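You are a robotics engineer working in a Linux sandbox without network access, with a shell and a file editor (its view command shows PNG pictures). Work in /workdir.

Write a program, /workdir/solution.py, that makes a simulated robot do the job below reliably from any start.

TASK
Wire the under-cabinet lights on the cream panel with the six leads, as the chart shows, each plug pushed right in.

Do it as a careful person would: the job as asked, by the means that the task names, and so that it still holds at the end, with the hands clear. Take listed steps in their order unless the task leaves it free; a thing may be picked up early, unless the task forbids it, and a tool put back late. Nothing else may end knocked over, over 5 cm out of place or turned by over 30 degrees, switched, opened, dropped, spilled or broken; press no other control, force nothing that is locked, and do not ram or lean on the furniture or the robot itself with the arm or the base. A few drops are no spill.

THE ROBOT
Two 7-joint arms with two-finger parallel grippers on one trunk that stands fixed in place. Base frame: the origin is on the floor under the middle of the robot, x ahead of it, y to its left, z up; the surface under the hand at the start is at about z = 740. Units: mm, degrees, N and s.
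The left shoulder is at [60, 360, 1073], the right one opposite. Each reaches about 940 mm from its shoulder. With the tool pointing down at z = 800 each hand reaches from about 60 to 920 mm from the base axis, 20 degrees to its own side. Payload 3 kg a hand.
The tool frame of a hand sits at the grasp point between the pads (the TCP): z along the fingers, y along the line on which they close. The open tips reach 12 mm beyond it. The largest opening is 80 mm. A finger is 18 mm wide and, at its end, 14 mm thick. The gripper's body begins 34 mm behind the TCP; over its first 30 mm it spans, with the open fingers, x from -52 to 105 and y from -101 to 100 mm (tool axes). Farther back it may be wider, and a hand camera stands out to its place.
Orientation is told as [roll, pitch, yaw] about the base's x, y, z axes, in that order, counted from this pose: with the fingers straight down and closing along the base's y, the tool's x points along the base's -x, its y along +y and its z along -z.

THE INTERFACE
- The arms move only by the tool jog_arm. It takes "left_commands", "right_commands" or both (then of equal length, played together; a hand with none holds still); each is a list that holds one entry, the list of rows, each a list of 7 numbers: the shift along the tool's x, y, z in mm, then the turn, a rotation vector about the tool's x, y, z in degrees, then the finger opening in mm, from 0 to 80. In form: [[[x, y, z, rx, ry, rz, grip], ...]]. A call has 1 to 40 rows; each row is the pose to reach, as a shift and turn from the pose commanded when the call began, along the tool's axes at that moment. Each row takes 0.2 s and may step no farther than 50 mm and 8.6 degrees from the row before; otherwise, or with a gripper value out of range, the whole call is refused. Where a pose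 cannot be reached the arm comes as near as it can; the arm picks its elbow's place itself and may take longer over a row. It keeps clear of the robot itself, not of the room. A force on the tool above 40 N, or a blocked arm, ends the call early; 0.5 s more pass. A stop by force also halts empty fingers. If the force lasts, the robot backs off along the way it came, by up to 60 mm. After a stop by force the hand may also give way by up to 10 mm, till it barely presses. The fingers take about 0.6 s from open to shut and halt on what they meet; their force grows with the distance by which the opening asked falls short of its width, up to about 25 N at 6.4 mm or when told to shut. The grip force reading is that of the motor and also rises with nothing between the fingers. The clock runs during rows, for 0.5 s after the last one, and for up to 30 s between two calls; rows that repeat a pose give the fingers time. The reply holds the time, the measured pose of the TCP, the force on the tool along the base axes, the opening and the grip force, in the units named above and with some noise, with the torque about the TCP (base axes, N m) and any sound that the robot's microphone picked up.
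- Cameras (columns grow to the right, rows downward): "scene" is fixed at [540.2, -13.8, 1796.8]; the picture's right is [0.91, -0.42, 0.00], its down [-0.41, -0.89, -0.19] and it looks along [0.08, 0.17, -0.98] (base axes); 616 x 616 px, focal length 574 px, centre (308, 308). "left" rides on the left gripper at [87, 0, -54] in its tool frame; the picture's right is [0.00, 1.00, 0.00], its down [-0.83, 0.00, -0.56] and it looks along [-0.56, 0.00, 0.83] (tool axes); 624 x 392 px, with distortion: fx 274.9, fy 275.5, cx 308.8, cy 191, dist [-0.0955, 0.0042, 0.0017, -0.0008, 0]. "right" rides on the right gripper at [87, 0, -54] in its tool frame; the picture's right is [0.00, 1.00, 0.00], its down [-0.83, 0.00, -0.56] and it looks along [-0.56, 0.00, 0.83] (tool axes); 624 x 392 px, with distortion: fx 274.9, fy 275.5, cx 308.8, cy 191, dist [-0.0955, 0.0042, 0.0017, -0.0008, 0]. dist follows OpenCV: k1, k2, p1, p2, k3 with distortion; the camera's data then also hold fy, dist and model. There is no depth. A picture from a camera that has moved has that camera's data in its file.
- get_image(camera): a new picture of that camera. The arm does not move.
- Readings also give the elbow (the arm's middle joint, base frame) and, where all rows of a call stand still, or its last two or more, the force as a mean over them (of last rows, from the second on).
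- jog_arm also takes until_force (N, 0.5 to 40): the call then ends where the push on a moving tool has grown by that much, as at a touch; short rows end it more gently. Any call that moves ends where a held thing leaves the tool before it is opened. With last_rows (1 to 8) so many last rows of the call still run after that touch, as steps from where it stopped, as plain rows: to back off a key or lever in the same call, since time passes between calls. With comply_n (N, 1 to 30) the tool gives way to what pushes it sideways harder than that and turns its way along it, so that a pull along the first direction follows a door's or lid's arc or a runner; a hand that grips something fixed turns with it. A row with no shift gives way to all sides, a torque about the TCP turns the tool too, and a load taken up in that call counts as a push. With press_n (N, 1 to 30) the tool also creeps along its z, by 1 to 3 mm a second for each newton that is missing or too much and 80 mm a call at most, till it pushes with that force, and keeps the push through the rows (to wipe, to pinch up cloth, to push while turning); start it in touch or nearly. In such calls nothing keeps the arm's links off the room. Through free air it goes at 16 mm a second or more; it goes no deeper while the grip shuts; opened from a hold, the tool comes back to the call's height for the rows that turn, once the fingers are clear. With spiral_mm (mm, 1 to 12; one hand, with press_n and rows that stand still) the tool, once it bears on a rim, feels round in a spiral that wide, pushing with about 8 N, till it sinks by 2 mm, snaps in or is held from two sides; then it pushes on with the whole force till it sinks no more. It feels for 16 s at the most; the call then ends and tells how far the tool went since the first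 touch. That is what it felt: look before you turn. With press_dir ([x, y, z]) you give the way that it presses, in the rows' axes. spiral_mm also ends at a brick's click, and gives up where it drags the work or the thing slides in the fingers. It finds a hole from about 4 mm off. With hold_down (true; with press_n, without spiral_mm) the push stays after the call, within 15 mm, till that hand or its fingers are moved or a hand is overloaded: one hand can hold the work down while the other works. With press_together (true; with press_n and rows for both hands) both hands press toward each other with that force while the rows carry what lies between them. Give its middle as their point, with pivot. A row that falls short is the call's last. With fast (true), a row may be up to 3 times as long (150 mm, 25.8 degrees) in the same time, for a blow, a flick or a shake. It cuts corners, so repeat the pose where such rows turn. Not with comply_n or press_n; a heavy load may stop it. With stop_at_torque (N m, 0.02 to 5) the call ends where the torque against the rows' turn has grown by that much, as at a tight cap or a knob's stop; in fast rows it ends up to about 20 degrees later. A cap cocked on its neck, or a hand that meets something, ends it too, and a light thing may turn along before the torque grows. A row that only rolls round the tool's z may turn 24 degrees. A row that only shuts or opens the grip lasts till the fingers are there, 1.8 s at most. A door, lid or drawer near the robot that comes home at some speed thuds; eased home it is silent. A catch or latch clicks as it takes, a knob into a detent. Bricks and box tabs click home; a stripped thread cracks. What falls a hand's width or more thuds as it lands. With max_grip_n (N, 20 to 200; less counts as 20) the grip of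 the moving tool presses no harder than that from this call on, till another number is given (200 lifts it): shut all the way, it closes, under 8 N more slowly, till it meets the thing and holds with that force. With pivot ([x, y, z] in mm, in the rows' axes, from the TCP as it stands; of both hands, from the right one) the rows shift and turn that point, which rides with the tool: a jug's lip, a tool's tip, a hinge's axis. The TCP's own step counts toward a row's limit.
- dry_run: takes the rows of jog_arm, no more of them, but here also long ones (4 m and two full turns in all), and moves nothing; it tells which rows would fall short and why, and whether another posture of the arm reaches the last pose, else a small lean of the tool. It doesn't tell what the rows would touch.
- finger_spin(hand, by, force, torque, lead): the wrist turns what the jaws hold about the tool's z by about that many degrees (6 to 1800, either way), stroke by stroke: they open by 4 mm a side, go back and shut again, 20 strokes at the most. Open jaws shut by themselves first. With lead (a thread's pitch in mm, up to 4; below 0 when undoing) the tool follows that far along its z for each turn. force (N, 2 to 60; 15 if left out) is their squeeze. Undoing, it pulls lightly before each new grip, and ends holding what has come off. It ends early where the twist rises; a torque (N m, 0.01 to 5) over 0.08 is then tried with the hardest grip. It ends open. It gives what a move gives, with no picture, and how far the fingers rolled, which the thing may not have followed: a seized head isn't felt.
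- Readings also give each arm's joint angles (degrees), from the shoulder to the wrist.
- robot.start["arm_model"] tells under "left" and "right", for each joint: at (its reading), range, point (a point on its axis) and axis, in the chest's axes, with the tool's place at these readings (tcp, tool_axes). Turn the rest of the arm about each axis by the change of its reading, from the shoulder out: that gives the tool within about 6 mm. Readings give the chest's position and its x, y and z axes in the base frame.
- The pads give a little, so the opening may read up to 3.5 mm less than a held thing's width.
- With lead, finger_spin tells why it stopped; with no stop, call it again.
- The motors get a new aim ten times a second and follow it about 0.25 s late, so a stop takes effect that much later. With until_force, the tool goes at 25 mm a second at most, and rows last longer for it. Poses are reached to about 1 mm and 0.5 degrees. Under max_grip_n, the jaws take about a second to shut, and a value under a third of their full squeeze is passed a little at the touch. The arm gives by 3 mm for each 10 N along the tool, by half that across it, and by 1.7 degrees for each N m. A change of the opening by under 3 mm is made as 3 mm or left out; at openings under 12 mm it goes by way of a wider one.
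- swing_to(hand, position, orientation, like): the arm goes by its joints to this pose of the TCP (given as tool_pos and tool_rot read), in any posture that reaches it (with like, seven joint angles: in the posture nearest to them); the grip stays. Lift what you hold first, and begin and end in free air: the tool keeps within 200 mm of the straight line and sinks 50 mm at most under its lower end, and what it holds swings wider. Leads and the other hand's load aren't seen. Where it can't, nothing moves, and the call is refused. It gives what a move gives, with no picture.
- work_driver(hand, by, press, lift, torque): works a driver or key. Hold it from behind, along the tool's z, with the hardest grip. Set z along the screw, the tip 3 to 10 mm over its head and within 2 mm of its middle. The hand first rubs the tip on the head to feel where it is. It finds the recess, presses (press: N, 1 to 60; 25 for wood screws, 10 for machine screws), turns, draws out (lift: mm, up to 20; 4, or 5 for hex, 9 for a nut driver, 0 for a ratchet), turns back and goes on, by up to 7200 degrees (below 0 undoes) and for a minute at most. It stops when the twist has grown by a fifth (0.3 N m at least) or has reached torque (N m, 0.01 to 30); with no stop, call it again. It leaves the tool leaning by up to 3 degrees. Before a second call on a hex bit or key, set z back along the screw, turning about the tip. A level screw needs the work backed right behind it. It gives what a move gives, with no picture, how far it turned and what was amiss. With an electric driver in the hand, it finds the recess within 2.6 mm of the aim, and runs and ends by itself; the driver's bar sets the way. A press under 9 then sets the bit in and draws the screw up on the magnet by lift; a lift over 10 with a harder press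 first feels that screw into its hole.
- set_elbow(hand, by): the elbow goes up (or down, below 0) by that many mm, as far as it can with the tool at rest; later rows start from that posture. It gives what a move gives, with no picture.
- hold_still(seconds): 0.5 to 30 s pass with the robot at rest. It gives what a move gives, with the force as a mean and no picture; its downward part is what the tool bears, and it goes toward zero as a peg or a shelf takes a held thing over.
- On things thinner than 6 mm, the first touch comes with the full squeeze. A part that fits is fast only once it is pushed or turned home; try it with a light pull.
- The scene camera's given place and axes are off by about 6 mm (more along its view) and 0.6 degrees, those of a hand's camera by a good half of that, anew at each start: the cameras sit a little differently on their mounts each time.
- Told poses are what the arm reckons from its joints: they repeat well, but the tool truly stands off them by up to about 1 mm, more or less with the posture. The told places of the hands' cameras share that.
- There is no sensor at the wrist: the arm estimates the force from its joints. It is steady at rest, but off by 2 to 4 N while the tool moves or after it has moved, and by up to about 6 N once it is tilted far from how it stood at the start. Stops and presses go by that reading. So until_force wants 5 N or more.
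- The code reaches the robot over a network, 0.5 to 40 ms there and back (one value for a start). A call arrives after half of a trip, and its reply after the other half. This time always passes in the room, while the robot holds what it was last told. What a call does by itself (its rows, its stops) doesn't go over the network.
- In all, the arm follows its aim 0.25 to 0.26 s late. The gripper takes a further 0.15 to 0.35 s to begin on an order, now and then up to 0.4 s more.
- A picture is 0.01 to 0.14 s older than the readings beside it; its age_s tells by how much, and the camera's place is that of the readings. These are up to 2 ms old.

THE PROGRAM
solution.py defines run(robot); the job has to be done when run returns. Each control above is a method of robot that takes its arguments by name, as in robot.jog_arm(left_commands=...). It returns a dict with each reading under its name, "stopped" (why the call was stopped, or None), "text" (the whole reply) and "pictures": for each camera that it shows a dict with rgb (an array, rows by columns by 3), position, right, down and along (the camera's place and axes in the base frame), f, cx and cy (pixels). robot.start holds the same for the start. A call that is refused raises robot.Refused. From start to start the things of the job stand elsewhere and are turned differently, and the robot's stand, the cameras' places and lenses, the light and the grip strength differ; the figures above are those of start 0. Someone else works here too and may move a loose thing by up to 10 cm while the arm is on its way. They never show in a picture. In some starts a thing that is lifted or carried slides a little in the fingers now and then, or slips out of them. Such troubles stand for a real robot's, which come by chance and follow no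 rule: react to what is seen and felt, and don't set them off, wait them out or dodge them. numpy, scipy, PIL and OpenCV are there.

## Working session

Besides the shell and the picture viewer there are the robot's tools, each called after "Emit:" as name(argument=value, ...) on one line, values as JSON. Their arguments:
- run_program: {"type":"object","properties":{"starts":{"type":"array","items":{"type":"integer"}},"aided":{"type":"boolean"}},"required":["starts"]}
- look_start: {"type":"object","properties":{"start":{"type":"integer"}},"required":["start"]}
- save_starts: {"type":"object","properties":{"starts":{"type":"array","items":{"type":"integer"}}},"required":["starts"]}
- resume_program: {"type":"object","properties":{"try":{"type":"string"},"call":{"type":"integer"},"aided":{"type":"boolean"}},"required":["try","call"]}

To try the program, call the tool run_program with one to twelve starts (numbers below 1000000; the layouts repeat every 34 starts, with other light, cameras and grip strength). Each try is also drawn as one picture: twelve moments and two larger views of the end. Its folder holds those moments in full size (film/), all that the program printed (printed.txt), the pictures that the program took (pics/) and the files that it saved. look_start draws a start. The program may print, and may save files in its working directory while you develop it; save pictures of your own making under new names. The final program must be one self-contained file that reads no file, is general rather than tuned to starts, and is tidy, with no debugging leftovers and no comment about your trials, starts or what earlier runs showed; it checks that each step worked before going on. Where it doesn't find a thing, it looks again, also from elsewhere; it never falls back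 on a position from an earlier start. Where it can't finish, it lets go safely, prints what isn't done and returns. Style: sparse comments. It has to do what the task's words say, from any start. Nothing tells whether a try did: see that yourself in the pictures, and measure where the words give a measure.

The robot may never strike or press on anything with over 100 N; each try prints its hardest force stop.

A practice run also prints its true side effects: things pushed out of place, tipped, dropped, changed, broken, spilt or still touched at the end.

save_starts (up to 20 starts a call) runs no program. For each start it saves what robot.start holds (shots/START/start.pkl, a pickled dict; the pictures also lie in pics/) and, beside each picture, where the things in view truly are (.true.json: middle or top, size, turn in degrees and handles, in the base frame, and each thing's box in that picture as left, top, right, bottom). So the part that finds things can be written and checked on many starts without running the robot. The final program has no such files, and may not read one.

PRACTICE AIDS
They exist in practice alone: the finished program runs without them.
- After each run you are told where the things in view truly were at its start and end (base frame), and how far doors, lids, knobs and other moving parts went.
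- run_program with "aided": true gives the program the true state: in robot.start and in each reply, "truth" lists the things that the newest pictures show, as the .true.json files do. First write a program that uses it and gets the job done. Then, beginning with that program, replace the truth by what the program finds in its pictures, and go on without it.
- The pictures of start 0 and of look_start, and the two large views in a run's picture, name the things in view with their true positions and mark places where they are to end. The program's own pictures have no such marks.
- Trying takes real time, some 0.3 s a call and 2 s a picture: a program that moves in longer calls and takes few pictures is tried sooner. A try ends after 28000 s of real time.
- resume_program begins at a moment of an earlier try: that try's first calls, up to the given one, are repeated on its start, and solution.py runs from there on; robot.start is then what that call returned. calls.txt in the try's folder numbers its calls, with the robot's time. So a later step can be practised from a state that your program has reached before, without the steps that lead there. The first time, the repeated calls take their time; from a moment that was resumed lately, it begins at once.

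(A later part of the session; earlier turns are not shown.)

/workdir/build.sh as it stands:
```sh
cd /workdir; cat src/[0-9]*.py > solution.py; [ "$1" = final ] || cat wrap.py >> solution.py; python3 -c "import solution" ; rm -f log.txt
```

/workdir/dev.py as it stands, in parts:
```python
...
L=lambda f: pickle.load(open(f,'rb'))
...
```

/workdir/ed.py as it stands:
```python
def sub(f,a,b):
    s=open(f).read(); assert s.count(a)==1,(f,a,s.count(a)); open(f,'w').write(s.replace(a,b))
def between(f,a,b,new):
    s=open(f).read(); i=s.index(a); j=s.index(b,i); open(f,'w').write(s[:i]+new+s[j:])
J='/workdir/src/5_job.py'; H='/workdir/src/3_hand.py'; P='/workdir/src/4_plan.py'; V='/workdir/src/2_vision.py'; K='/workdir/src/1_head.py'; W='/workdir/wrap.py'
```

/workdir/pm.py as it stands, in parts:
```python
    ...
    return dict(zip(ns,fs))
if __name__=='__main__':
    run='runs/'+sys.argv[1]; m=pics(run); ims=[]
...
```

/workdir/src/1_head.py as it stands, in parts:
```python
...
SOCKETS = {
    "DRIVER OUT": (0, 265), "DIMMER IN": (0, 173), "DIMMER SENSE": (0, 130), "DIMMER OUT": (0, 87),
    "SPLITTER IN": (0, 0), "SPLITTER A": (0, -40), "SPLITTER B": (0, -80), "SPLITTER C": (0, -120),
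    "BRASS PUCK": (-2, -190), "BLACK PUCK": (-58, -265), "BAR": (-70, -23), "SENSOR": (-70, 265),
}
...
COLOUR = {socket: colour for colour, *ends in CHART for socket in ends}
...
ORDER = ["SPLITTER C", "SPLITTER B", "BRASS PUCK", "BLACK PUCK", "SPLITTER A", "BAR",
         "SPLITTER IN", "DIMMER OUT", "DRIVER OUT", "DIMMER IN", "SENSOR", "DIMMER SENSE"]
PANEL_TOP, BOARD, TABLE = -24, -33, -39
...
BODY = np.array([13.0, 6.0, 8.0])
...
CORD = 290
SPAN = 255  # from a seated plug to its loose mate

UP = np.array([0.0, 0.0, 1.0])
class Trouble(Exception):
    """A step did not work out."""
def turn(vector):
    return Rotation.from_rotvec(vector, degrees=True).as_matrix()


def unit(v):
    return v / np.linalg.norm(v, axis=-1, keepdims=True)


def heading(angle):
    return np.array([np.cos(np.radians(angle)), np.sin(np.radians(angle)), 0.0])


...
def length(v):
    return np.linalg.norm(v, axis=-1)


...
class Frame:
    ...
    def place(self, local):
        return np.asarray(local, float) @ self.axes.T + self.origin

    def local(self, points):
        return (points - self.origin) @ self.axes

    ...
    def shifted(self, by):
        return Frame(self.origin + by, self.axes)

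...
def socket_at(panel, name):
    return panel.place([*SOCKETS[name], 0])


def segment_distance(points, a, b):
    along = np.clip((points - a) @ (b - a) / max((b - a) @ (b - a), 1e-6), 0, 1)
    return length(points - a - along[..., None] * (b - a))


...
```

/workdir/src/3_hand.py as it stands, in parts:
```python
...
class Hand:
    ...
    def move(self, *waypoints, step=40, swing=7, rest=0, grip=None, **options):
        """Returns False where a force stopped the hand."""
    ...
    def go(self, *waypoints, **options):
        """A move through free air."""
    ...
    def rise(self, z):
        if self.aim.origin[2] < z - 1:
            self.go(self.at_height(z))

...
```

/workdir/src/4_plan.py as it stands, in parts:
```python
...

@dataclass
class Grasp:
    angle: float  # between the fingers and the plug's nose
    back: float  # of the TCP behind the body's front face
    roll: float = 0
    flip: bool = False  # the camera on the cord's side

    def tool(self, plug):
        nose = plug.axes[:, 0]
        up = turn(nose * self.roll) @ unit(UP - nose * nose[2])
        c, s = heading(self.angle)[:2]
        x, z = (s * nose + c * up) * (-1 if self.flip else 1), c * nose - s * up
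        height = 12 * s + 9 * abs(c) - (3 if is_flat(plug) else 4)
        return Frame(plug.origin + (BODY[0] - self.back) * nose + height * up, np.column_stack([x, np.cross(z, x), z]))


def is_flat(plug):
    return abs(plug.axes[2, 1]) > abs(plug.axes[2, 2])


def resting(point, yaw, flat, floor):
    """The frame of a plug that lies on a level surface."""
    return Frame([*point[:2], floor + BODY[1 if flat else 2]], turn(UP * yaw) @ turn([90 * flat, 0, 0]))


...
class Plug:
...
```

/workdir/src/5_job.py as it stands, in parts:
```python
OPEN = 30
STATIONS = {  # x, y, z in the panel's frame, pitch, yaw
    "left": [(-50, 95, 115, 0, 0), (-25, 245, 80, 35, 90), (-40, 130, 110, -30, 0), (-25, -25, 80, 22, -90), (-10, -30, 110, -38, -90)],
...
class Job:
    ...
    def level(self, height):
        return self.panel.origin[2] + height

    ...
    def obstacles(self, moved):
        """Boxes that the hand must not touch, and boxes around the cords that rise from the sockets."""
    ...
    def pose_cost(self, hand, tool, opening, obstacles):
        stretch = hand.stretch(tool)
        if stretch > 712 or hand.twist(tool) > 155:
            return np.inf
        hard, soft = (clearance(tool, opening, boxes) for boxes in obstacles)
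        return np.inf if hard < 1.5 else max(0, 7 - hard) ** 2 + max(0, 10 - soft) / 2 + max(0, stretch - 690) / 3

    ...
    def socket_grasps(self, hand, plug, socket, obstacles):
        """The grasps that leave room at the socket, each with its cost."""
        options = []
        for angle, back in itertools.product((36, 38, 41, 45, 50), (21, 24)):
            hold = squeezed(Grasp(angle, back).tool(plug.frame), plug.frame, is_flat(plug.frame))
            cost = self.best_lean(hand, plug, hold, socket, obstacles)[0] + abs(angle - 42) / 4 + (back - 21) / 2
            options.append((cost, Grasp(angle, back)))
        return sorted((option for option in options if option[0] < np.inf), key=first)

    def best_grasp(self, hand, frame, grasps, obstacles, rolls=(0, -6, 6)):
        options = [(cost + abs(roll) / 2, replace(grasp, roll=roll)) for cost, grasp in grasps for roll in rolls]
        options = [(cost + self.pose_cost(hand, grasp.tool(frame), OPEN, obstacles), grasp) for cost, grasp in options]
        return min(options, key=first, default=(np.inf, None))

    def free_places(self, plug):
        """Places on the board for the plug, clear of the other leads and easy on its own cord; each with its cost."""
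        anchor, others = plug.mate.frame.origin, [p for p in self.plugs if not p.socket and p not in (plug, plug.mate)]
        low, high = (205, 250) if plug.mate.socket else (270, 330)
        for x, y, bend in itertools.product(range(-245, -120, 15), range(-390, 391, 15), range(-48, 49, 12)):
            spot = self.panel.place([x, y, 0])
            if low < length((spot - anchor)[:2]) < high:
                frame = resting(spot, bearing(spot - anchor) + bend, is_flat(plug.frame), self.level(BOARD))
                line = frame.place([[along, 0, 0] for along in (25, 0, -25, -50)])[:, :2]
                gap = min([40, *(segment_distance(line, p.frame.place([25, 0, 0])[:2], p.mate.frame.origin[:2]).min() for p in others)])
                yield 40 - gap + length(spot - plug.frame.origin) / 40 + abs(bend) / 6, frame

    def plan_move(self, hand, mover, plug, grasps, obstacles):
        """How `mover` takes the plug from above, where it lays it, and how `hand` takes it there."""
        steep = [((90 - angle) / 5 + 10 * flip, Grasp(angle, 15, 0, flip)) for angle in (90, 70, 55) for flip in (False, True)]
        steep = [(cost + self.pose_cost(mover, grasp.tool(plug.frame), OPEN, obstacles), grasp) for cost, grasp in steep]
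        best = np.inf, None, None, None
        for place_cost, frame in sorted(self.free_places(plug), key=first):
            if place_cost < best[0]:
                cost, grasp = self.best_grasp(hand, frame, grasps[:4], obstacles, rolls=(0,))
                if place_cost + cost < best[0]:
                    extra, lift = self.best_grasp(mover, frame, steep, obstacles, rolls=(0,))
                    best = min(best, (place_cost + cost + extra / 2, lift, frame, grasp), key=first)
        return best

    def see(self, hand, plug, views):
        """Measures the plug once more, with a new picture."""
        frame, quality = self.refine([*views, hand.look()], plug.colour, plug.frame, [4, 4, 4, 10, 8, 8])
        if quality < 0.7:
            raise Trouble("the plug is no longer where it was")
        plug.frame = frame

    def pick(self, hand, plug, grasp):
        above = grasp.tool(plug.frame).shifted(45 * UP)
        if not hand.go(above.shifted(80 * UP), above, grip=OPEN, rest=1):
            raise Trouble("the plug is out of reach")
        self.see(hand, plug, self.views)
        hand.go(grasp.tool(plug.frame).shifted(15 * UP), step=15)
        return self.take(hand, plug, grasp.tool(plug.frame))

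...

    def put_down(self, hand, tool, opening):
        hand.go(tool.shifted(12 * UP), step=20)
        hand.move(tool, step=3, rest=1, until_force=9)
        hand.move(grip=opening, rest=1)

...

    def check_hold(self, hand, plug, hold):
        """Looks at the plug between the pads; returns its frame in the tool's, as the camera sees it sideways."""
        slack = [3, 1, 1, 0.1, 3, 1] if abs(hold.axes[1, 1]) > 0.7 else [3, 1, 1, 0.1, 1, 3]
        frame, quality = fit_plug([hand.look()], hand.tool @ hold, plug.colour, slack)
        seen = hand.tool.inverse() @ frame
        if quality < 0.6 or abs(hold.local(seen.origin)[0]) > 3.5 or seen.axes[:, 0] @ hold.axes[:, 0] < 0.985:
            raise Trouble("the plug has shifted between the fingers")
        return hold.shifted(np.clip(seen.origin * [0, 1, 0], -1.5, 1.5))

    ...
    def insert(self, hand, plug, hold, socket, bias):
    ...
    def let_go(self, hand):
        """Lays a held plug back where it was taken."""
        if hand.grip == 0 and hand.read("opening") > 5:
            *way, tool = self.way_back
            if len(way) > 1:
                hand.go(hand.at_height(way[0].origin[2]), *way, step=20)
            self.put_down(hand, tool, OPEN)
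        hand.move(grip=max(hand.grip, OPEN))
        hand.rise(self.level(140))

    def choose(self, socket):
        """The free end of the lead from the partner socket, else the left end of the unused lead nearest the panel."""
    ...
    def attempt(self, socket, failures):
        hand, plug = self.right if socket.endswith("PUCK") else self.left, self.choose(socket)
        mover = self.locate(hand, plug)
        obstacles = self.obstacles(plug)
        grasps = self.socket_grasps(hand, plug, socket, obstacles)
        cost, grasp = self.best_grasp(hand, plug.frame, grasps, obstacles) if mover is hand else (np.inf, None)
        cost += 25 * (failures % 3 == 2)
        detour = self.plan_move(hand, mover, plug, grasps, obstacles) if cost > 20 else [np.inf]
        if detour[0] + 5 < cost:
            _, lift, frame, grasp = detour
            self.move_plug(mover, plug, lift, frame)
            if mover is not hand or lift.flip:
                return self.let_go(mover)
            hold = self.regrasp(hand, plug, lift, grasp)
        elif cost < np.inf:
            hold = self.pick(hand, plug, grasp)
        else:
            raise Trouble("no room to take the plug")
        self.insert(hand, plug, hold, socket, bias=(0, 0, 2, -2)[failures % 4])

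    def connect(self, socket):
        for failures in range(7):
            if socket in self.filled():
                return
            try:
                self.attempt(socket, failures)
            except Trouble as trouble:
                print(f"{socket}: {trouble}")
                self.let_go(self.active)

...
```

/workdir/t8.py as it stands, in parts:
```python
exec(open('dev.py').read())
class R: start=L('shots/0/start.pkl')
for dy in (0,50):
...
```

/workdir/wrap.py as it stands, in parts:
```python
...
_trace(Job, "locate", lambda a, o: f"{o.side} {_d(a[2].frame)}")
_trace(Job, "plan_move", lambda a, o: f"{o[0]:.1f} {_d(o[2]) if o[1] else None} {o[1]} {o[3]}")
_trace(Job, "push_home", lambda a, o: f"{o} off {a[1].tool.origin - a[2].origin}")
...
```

```bash
cd /workdir && python3 - <<'E'
from ed import *
between(P,"@dataclass\nclass Grasp","def is_flat",'''@dataclass
class Grasp:
    angle: float  # between the fingers and the plug's nose
    back: float  # of the TCP behind the body's front face
    skew: float = 0  # of the hand against the plug, which the pads turn square
    flip: bool = False  # the camera on the cord's side

    @property
    def opening(self):
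        return OPEN + abs(self.skew) / 4

    def tool(self, plug):
        nose = turn(UP * self.skew) @ plug.axes[:, 0]
        up = unit(UP - nose * nose[2])
        c, s = heading(self.angle)[:2]
        x, z = (s * nose + c * up) * (-1 if self.flip else 1), c * nose - s * up
        height = 12 * s + 9 * abs(c) - (3 if is_flat(plug) else 4)
        return Frame(plug.origin + (BODY[0] - self.back) * nose + height * up, np.column_stack([x, np.cross(z, x), z]))


''')
sub(J,"OPEN = 30\n","")
sub(K,"SPAN = 255","OPEN = 30\nSPAN = 255")
sub(J,"(36, 38, 41, 45, 50), (21, 24)","(36, 38, 41, 45, 50, 55, 60), (21, 24)")
between(J,"    def best_grasp","    def free_places",'''    def best_grasp(self, hand, frame, grasps, obstacles, skews=(0, -12, 12, -24, 24)):
        best = np.inf, None
        for cost, grasp in sorted(((cost + skew ** 2 / 50, replace(grasp, skew=skew)) for cost, grasp in grasps for skew in skews), key=first):
            if cost < best[0]:
                best = min(best, (cost + self.pose_cost(hand, grasp.tool(frame), grasp.opening, obstacles), grasp), key=first)
        return best

''')
E
cat > t11.py <<'E'
from dev import *
st=L('shots/0/start.pkl')
class R: start=st
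def setup(dy,upto,flat=False):
    j=Job(R); j.panel=Frame([815,135+dy,779],np.eye(3))
    leads=[("white",674,-249.5,79.5),("white",622,-249.5,79.5),("white",570,-249.5,79.5),("red",622,180,510),("red",570,180,510),("grey",674,178,512)]
    for c,x,y0,y1 in leads:
        a,b=Plug(c,resting([x,y0+dy+4],-90,False,746)),Plug(c,resting([x,y1+dy-4],90,False,746)); a.mate,b.mate=b,a; j.plugs+=[a,b]
    for s in ORDER[:ORDER.index(upto)]:
        p=j.choose(s); p.socket=s; p.frame=Frame(socket_at(j.panel,s)+13*UP,np.eye(3))
        if not p.mate.socket: p.mate.frame=resting([0,0],0,False,746)
    return j
if __name__=="__main__":
  for dy in (0,50):
    for sock in ("BRASS PUCK","BLACK PUCK","BAR","DIMMER OUT","DIMMER IN","DIMMER SENSE"):
      for flat in ((False,True) if COLOUR[sock]=="white" else (False,)):
        j=setup(dy,sock); p=j.choose(sock); hand=j.right if sock.endswith("PUCK") else j.left
        ob=j.obstacles(p); p.frame=resting([650,0],0,flat,746)
        gs=j.socket_grasps(hand,p,sock,ob)
        print(dy,sock,'flat' if flat else '',[(g.angle,g.back,round(c)) for c,g in gs if g.back==21])
        line=[]
        for b in range(-110,-251,-10):
            pt=p.mate.frame.origin+258*heading(b)
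            if not 560<pt[0]<705: continue
            r=[]
            for bend in (-15,0,15):
                c,g=j.best_grasp(hand,resting(pt,b+bend,flat,746),gs,ob); r.append('-' if g is None else f"{c:.0f}")
            line.append(f"{b}:{'/'.join(r)}")
        print('    ',' '.join(line))
E
time python3 t11.py
```

```text
0 BRASS PUCK  [(41, 21, 1), (45, 21, 2), (38, 21, 2), (36, 21, 3)]
     -120:-/-/28 -130:28/31/13 -140:8/5/2 -150:5/6/4 -160:2/6/7 -170:2/6/17 -190:27/-/- -200:9/29/42 -210:-/-/- -220:-/32/- -230:-/-/- -240:-/-/-
0 BRASS PUCK flat [(45, 21, 3), (41, 21, 4), (50, 21, 4), (38, 21, 6), (36, 21, 7), (55, 21, 35)]
     -120:-/-/33 -130:14/14/15 -140:5/5/4 -150:5/5/5 -160:4/5/5 -170:4/7/12 -190:28/-/- -200:11/29/38 -210:-/-/- -220:-/27/- -230:-/-/- -240:-/-/-
0 BLACK PUCK  [(41, 21, 0), (38, 21, 1), (36, 21, 2), (45, 21, 6)]
     -120:-/-/- -130:-/-/- -140:5/7/5 -150:2/2/1 -160:0/2/2 -170:0/2/6 -190:44/-/- -200:-/-/- -210:12/26/45 -220:19/27/- -230:-/-/- -240:-/-/-
0 BLACK PUCK flat [(41, 21, 2), (45, 21, 2), (38, 21, 2), (36, 21, 3), (50, 21, 3), (55, 21, 35)]
     -120:-/-/- -130:16/13/13 -140:4/4/7 -150:3/3/3 -160:3/3/3 -170:3/3/4 -190:-/-/- -200:-/-/- -210:14/23/44 -220:23/34/42 -230:-/-/- -240:-/-/-
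0 BAR  [(38, 21, 3), (36, 21, 3), (41, 21, 12)]
     -120:-/-/- -130:-/-/- -140:9/4/3 -150:6/3/3 -160:6/3/3 -170:3/3/3 -190:15/40/- -200:-/-/- -210:-/-/- -220:-/15/3 -230:29/26/29 -240:37/-/-
0 BAR flat [(41, 21, 0), (45, 21, 1), (38, 21, 1), (36, 21, 2), (50, 21, 2), (55, 21, 34)]
     -120:-/-/- -130:-/-/- -140:5/1/1 -150:3/1/1 -160:2/1/1 -170:1/1/1 -190:16/37/- -200:36/-/- -210:33/18/12 -220:12/6/1 -230:3/3/3 -240:15/42/30
0 DIMMER OUT  [(38, 21, 1), (41, 21, 1), (36, 21, 2), (45, 21, 2), (50, 21, 4), (55, 21, 36)]
     -120:38/34/27 -130:6/2/1 -140:4/2/2 -150:2/2/3 -160:4/2/2 -170:2/2/2 -190:44/-/- -200:-/43/25 -210:1/1/1 -220:2/1/1 -230:4/4/7 -240:16/16/25
0 DIMMER IN  [(50, 21, 4), (45, 21, 4), (41, 21, 5), (38, 21, 7), (36, 21, 8), (55, 21, 35)]
     -120:-/-/- -130:-/-/- -140:4/4/4 -150:4/4/4 -160:4/4/4 -170:4/4/4 -190:4/4/4 -200:4/4/4 -210:4/7/13 -220:11/13/7 -230:13/6/4 -240:4/4/4
0 DIMMER SENSE  [(41, 21, 8), (45, 21, 8), (50, 21, 9), (38, 21, 10), (36, 21, 12), (55, 21, 41)]
     -110:21/12/9 -120:11/8/8 -130:8/8/8 -230:8/8/8 -240:8/8/8 -250:8/8/8
50 BRASS PUCK  [(41, 21, 6), (45, 21, 6), (38, 21, 7), (36, 21, 8)]
     -120:-/-/32 -130:-/-/17 -140:27/22/12 -150:15/25/20 -160:10/20/34 -170:9/17/34 -190:31/-/- -200:13/35/- -210:-/-/- -220:-/-/- -230:-/-/- -240:-/-/-
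50 BRASS PUCK flat [(45, 21, 3), (41, 21, 4), (50, 21, 4), (38, 21, 6), (36, 21, 7), (55, 21, 35)]
     -120:-/-/33 -130:20/17/15 -140:14/11/8 -150:8/11/10 -160:7/11/17 -170:6/11/23 -190:28/-/- -200:11/31/- -210:-/-/- -220:-/-/- -230:-/-/- -240:-/-/-
50 BLACK PUCK  [(41, 21, 0), (38, 21, 1), (36, 21, 2), (45, 21, 6)]
     -120:-/-/- -130:-/-/- -140:16/17/5 -150:7/9/6 -160:3/9/12 -170:3/8/18 -190:44/-/- -200:-/-/- -210:16/41/- -220:-/42/- -230:-/-/- -240:-/-/-
50 BLACK PUCK flat [(41, 21, 2), (45, 21, 2), (38, 21, 2), (36, 21, 3), (50, 21, 3), (55, 21, 35)]
     -120:-/-/- -130:16/13/13 -140:6/4/7 -150:4/4/4 -160:4/4/5 -170:3/6/9 -190:-/-/- -200:-/-/- -210:18/30/- -220:-/42/- -230:-/-/- -240:-/-/-
50 BAR  [(38, 21, 3), (36, 21, 3), (41, 21, 12)]
     -120:-/-/- -130:-/15/- -140:6/3/3 -150:6/3/3 -160:3/3/3 -170:3/3/3 -190:15/40/- -200:75/-/- -210:-/-/- -220:68/15/3 -230:29/26/29 -240:37/-/-
50 BAR flat [(41, 21, 0), (45, 21, 1), (38, 21, 1), (36, 21, 2), (50, 21, 2), (55, 21, 34)]
     -120:-/-/- -130:-/13/- -140:4/1/1 -150:2/1/1 -160:1/1/1 -170:1/1/1 -190:16/37/- -200:36/-/- -210:33/18/12 -220:12/6/1 -230:3/3/3 -240:15/42/30
50 DIMMER OUT  [(38, 21, 1), (41, 21, 1), (36, 21, 2), (45, 21, 2), (50, 21, 4), (55, 21, 36)]
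     -120:33/33/24 -130:6/2/1 -140:2/2/2 -150:1/2/3 -160:4/2/2 -170:2/2/2 -190:44/-/- -200:-/43/25 -210:1/1/1 -220:2/1/1 -230:4/4/7 -240:16/16/25
50 DIMMER IN  [(50, 21, 4), (45, 21, 4), (41, 21, 5), (38, 21, 7), (36, 21, 8), (55, 21, 35)]
     -120:-/-/- -130:-/-/- -140:4/4/4 -150:4/4/4 -160:4/4/4 -170:4/4/4 -190:4/4/4 -200:4/4/4 -210:4/7/13 -220:11/13/7 -230:13/6/4 -240:4/4/4
50 DIMMER SENSE  [(41, 21, 8), (45, 21, 8), (50, 21, 9), (38, 21, 10), (36, 21, 12), (55, 21, 41)]
     -110:21/12/9 -120:11/8/8 -130:8/8/8 -230:8/8/8 -240:8/8/8 -250:8/8/8
real	0m32.846s
user	0m32.053s
sys	0m0.210s
```

```bash
cd /workdir && python3 - <<'E'
from ed import *
sub(J,"(36, 38, 41, 45, 50, 55, 60), (21, 24)","(36, 38, 41, 45, 50), (21, 24)")
between(J,"    def free_places","    def see(",'''    def free_places(self, plug):
        """Places on the board where the plug's springy cord would let it lie, clear of the other leads; each with its cost."""
        anchor, others = plug.mate.frame.origin, [p for p in self.plugs if not p.socket and p not in (plug, plug.mate)]
        for angle in range(0, 360, 3):
            frame = resting(anchor + (SPAN if plug.mate.socket else CORD + 25) * heading(angle), angle, is_flat(plug.frame), self.level(BOARD))
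            x, y, _ = self.panel.local(frame.origin)
            if -245 < x < -120 and abs(y) < 395:
                line = frame.place([[along, 0, 0] for along in (25, 0, -25, -50)])[:, :2]
                gap = min([40, *(segment_distance(line, p.frame.place([25, 0, 0])[:2], p.mate.frame.origin[:2]).min() for p in others)])
                yield (40 - gap) / 2 + length(frame.origin - plug.frame.origin) / 40, frame

    def plan_move(self, hand, mover, plug, grasps, obstacles):
        """How `mover` takes the plug from above, and where it lays it for `hand`."""
        steep = [((90 - angle) / 5 + 10 * flip, Grasp(angle, 15, 0, flip)) for angle in (90, 70, 55) for flip in (False, True)]
        steep = [(cost + self.pose_cost(mover, grasp.tool(plug.frame), OPEN, obstacles), grasp) for cost, grasp in steep]
        best = np.inf, None, None
        for cost, frame in sorted(self.free_places(plug), key=first):
            for bend in (-8, 8):
                if cost < best[0]:
                    cost += self.best_grasp(hand, Frame(frame.origin, turn(UP * bend) @ frame.axes), grasps, obstacles)[0] / 2
            if cost < best[0]:
                extra, lift = self.best_grasp(mover, frame, steep, obstacles, skews=(0,))
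                best = min(best, (cost + extra / 2, lift, frame), key=first)
        return best

''')
sub(J,"above, grip=OPEN, rest=1):","above, grip=grasp.opening, rest=1):")
between(J,"    def put_down","    def check_hold",'''    def put_down(self, hand, tool):
        hand.go(tool.shifted(12 * UP), step=20)
        hand.move(tool, step=3, rest=1, until_force=9)
        hand.move(grip=OPEN, rest=1)

    def move_plug(self, hand, plug, lift, frame):
        self.pick(hand, plug, lift)
        hand.go(lift.tool(frame).shifted(35 * UP), step=25)
        plug.frame = frame
        self.put_down(hand, lift.tool(frame))
        hand.rise(self.level(140))

''')
sub(J,"self.put_down(hand, tool, OPEN)","self.put_down(hand, tool)")
between(J,"        cost += 25 * (failures","    def connect",'''        if cost > 15 + 10 * failures or failures % 3 == 2:
            better, lift, frame = self.plan_move(hand, mover, plug, grasps, obstacles)
            if better + 5 < cost + 25 * (failures % 3 == 2):
                return self.move_plug(mover, plug, lift, frame)
        if cost == np.inf:
            raise Trouble("no room to take the plug")
        self.insert(hand, plug, self.pick(hand, plug, grasp), socket, bias=(0, 0, 2, -2)[failures % 4])

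''')
sub(W,"{o[1]} {o[3]}","{o[1]}")
E
sh build.sh && echo ok
```

```text
ok
```

Emit:
run_program(starts=[0,4,8,22], aided=true)

```text
start 0: the program ran to its end; ended at 515 s after 330 calls; force stops 0; side effects: none; picture: runs/018_start0/film.png
truly, at the start (base frame, mm): red supply lead middle [570.0, 345.0, 749.0]; red supply plug middle [570.0, 511.0, 754.0], turned -75.0 degrees; red supply plug middle [570.0, 179.0, 754.0], turned -52.0 degrees; red supply lead middle [622.0, 345.0, 749.0]; red supply plug middle [622.0, 511.0, 754.0], turned -75.0 degrees; red supply plug middle [622.0, 179.0, 754.0], turned -53.0 degrees; grey sensor lead middle [674.0, 345.0, 749.0]; grey sensor plug middle [674.0, 513.0, 754.0], turned -79.0 degrees; grey sensor plug middle [674.0, 177.0, 754.0], turned -57.0 degrees; white lamp lead middle [570.0, -85.0, 749.0]; white lamp plug middle [570.0, 80.0, 754.0], turned -71.0 degrees; white lamp plug middle [570.0, -250.0, 754.0], turned -59.0 degrees; white lamp lead middle [622.0, -85.0, 749.0]; white lamp plug middle [622.0, 80.0, 754.0], turned -71.0 degrees; white lamp plug middle [622.0, -250.0, 754.0], turned -59.0 degrees; white lamp lead middle [674.0, -85.0, 749.0]
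truly, at the end (base frame, mm): red supply lead middle [569.0, 346.0, 749.0]; red supply plug middle [570.0, 511.0, 754.0], turned 45.0 degrees; red supply plug middle [568.0, 180.0, 754.0], turned -108.0 degrees; red supply lead middle [621.0, 346.0, 749.0]; red supply plug middle [622.0, 511.0, 754.0], turned 50.0 degrees; red supply plug middle [620.0, 180.0, 754.0], turned -116.0 degrees; grey sensor lead middle [674.0, 345.0, 749.0]; grey sensor plug middle [674.0, 513.0, 754.0], turned 42.0 degrees; grey sensor plug middle [672.0, 177.0, 754.0], turned -92.0 degrees; white lamp lead middle [569.0, -85.0, 749.0]; white lamp plug middle [569.0, 81.0, 754.0], turned 9.0 degrees; white lamp plug middle [568.0, -250.0, 754.0], turned -133.0 degrees; white lamp lead middle [815.0, -17.0, 882.0]; white lamp plug middle [814.0, 50.0, 796.0], turned -90.0 degrees; white lamp plug middle [812.0, -61.0, 797.0], turned -90.0 degrees; white lamp lead middle [763.0, -80.0, 794.0]
BLACK PUCK: the plug did not snap in
BLACK PUCK: the plug did not snap in
BLACK PUCK: the plug did not snap in
BLACK PUCK: the plug did not snap in
FAILED BLACK PUCK

start 4: the program ran to its end; ended at 811 s after 514 calls; force stops 0; side effects: none; picture: runs/018_start4/film.png
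truly, at the start (base frame, mm): red supply lead middle [570.0, 395.0, 749.0]; red supply plug middle [570.0, 561.0, 754.0], turned -75.0 degrees; red supply plug middle [570.0, 229.0, 754.0], turned -53.0 degrees; red supply lead middle [622.0, 395.0, 749.0]; red supply plug middle [622.0, 561.0, 754.0], turned -75.0 degrees; red supply plug middle [622.0, 229.0, 754.0], turned -53.0 degrees; grey sensor lead middle [674.0, 395.0, 749.0]; grey sensor plug middle [674.0, 563.0, 754.0], turned -79.0 degrees; grey sensor plug middle [674.0, 227.0, 754.0], turned -57.0 degrees; white lamp lead middle [570.0, -35.0, 749.0]; white lamp plug middle [570.0, 130.0, 754.0], turned -71.0 degrees; white lamp plug middle [570.0, -201.0, 754.0], turned -59.0 degrees; white lamp lead middle [622.0, -35.0, 749.0]; white lamp plug middle [622.0, 130.0, 754.0], turned -71.0 degrees; white lamp plug middle [622.0, -201.0, 754.0], turned -59.0 degrees; white lamp lead middle [674.0, -35.0, 749.0]
truly, at the end (base frame, mm): red supply lead middle [829.0, 397.0, 877.0]; red supply plug middle [814.0, 454.0, 791.0], turned -60.0 degrees; red supply plug middle [814.0, 362.0, 790.0], turned -180.0 degrees; red supply lead middle [825.0, 208.0, 829.0]; red supply plug middle [815.0, 188.0, 791.0], turned -1.0 degrees; red supply plug middle [814.0, 276.0, 791.0], turned -104.0 degrees; grey sensor lead middle [789.0, 388.0, 875.0]; grey sensor plug middle [744.0, 454.0, 789.0], turned -61.0 degrees; grey sensor plug middle [814.0, 319.0, 789.0], turned 180.0 degrees; white lamp lead middle [770.0, 102.0, 843.0]; white lamp plug middle [815.0, 148.0, 791.0], turned -90.0 degrees; white lamp plug middle [744.0, 165.0, 791.0], turned 89.0 degrees; white lamp lead middle [814.0, 39.0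, 876.0]; white lamp plug middle [815.0, 110.0, 791.0], turned -90.0 degrees; white lamp plug middle [813.0, -1.0, 791.0], turned -90.0 degrees; white lamp lead middle [787.0, -15.0, 870.0]
BRASS PUCK: the plug has shifted between the fingers
BAR: the plug did not snap in
SENSOR: the plug is no longer where it was

start 8: the program ran to its end; ended at 560 s after 363 calls; force stops 1, the hardest at 55 N; side effects: lights lead red1 b is still touched; lights lead red1 is still touched; lights lead white3 is still touched; picture: runs/018_start8/film.png
truly, at the start (base frame, mm): red supply lead middle [570.0, 345.0, 749.0]; red supply plug middle [570.0, 511.0, 754.0], turned -75.0 degrees; red supply plug middle [570.0, 179.0, 754.0], turned -53.0 degrees; red supply lead middle [622.0, 345.0, 749.0]; red supply plug middle [622.0, 511.0, 754.0], turned -75.0 degrees; red supply plug middle [622.0, 179.0, 754.0], turned -53.0 degrees; grey sensor lead middle [674.0, 345.0, 749.0]; grey sensor plug middle [674.0, 513.0, 754.0], turned -79.0 degrees; grey sensor plug middle [674.0, 177.0, 754.0], turned -57.0 degrees; white lamp lead middle [570.0, -85.0, 749.0]; white lamp plug middle [570.0, 80.0, 754.0], turned -71.0 degrees; white lamp plug middle [570.0, -251.0, 754.0], turned -59.0 degrees; white lamp lead middle [622.0, -85.0, 749.0]; white lamp plug middle [622.0, 80.0, 754.0], turned -71.0 degrees; white lamp plug middle [622.0, -251.0, 754.0], turned -59.0 degrees; white lamp lead middle [674.0, -85.0, 749.0]
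truly, at the end (base frame, mm): red supply lead middle [569.0, 346.0, 749.0]; red supply plug middle [569.0, 511.0, 754.0], turned -5.0 degrees; red supply plug middle [568.0, 180.0, 754.0], turned -174.0 degrees; red supply lead middle [750.0, 114.0, 826.0]; red supply plug middle [781.0, 141.0, 803.0], turned 6.0 degrees; red supply plug middle [639.0, 133.0, 782.0], turned -106.0 degrees; grey sensor lead middle [674.0, 345.0, 749.0]; grey sensor plug middle [677.0, 514.0, 754.0], turned 40.0 degrees; grey sensor plug middle [672.0, 177.0, 754.0], turned 86.0 degrees; white lamp lead middle [751.0, 50.0, 852.0]; white lamp plug middle [785.0, 101.0, 802.0], turned -85.0 degrees; white lamp plug middle [715.0, 111.0, 802.0], turned 96.0 degrees; white lamp lead middle [797.0, -9.0, 886.0]; white lamp plug middle [789.0, 62.0, 802.0], turned -84.0 degrees; white lamp plug middle [798.0, -49.0, 801.0], turned -84.0 degrees; white lamp lead middle [772.0, -66.0, 878.0]
BAR: the plug is no longer where it was
BAR: the plug is no longer where it was
BAR: the plug is no longer where it was
DIMMER OUT: the plug did not snap in
nnect
    LOG("==== CONNECT", socket); _con(s, socket)
                                 ~~~~^^^^^^^^^^^
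  File "solution.py", line 895, in connect
    self.let_go(self.active)
    ~~~~~~~~~~~^^^^^^^^^^^^^
  File "solution.py", line 858, in let_go
    self.put_down(hand, tool)
    ~~~~~~~~~~~~~^^^^^^^^^^^^
  File "solution.py", line 785, in put_down
    hand.go(tool.shifted(12 * UP), step=20)
    ~~~~~~~^^^^^^^^^^^^^^^^^^^^^^^^^^^^^^^^
  File "solution.py", line 419, in go
    raise Trouble(f"the {self.side} hand was stopped on its way")
<run_path>.Trouble: the left hand was stopped on its way

start 22: the program ran to its end; ended at 749 s after 496 calls; force stops 0; side effects: none; picture: runs/018_start22/film.png
truly, at the start (base frame, mm): red supply lead middle [570.0, 345.0, 749.0]; red supply plug middle [570.0, 511.0, 754.0], turned -75.0 degrees; red supply plug middle [570.0, 179.0, 754.0], turned -53.0 degrees; red supply lead middle [622.0, 345.0, 749.0]; red supply plug middle [622.0, 511.0, 754.0], turned -75.0 degrees; red supply plug middle [622.0, 179.0, 754.0], turned -53.0 degrees; grey sensor lead middle [674.0, 345.0, 749.0]; grey sensor plug middle [674.0, 513.0, 754.0], turned -79.0 degrees; grey sensor plug middle [674.0, 177.0, 754.0], turned -57.0 degrees; white lamp lead middle [570.0, -85.0, 749.0]; white lamp plug middle [570.0, 80.0, 754.0], turned -71.0 degrees; white lamp plug middle [570.0, -251.0, 754.0], turned -59.0 degrees; white lamp lead middle [622.0, -85.0, 749.0]; white lamp plug middle [622.0, 80.0, 754.0], turned -71.0 degrees; white lamp plug middle [622.0, -251.0, 754.0], turned -59.0 degrees; white lamp lead middle [674.0, -85.0, 749.0]
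truly, at the end (base frame, mm): red supply lead middle [825.0, 342.0, 877.0]; red supply plug middle [809.0, 400.0, 791.0], turned -59.0 degrees; red supply plug middle [810.0, 308.0, 791.0], turned -179.0 degrees; red supply lead middle [847.0, 159.0, 808.0]; red supply plug middle [811.0, 135.0, 790.0], turned -1.0 degrees; red supply plug middle [811.0, 222.0, 791.0], turned -15.0 degrees; grey sensor lead middle [785.0, 333.0, 874.0]; grey sensor plug middle [739.0, 399.0, 788.0], turned -60.0 degrees; grey sensor plug middle [810.0, 265.0, 788.0], turned -180.0 degrees; white lamp lead middle [772.0, 49.0, 840.0]; white lamp plug middle [812.0, 95.0, 791.0], turned -89.0 degrees; white lamp plug middle [741.0, 111.0, 792.0], turned 89.0 degrees; white lamp lead middle [820.0, -13.0, 875.0]; white lamp plug middle [812.0, 56.0, 791.0], turned -89.0 degrees; white lamp plug middle [811.0, -55.0, 791.0], turned -90.0 degrees; white lamp lead middle [787.0, -71.0, 868.0]
BAR: the plug is no longer where it was
BAR: the plug is no longer where it was
BAR: the plug is no longer where it was
SENSOR: the plug is no longer where it was
```

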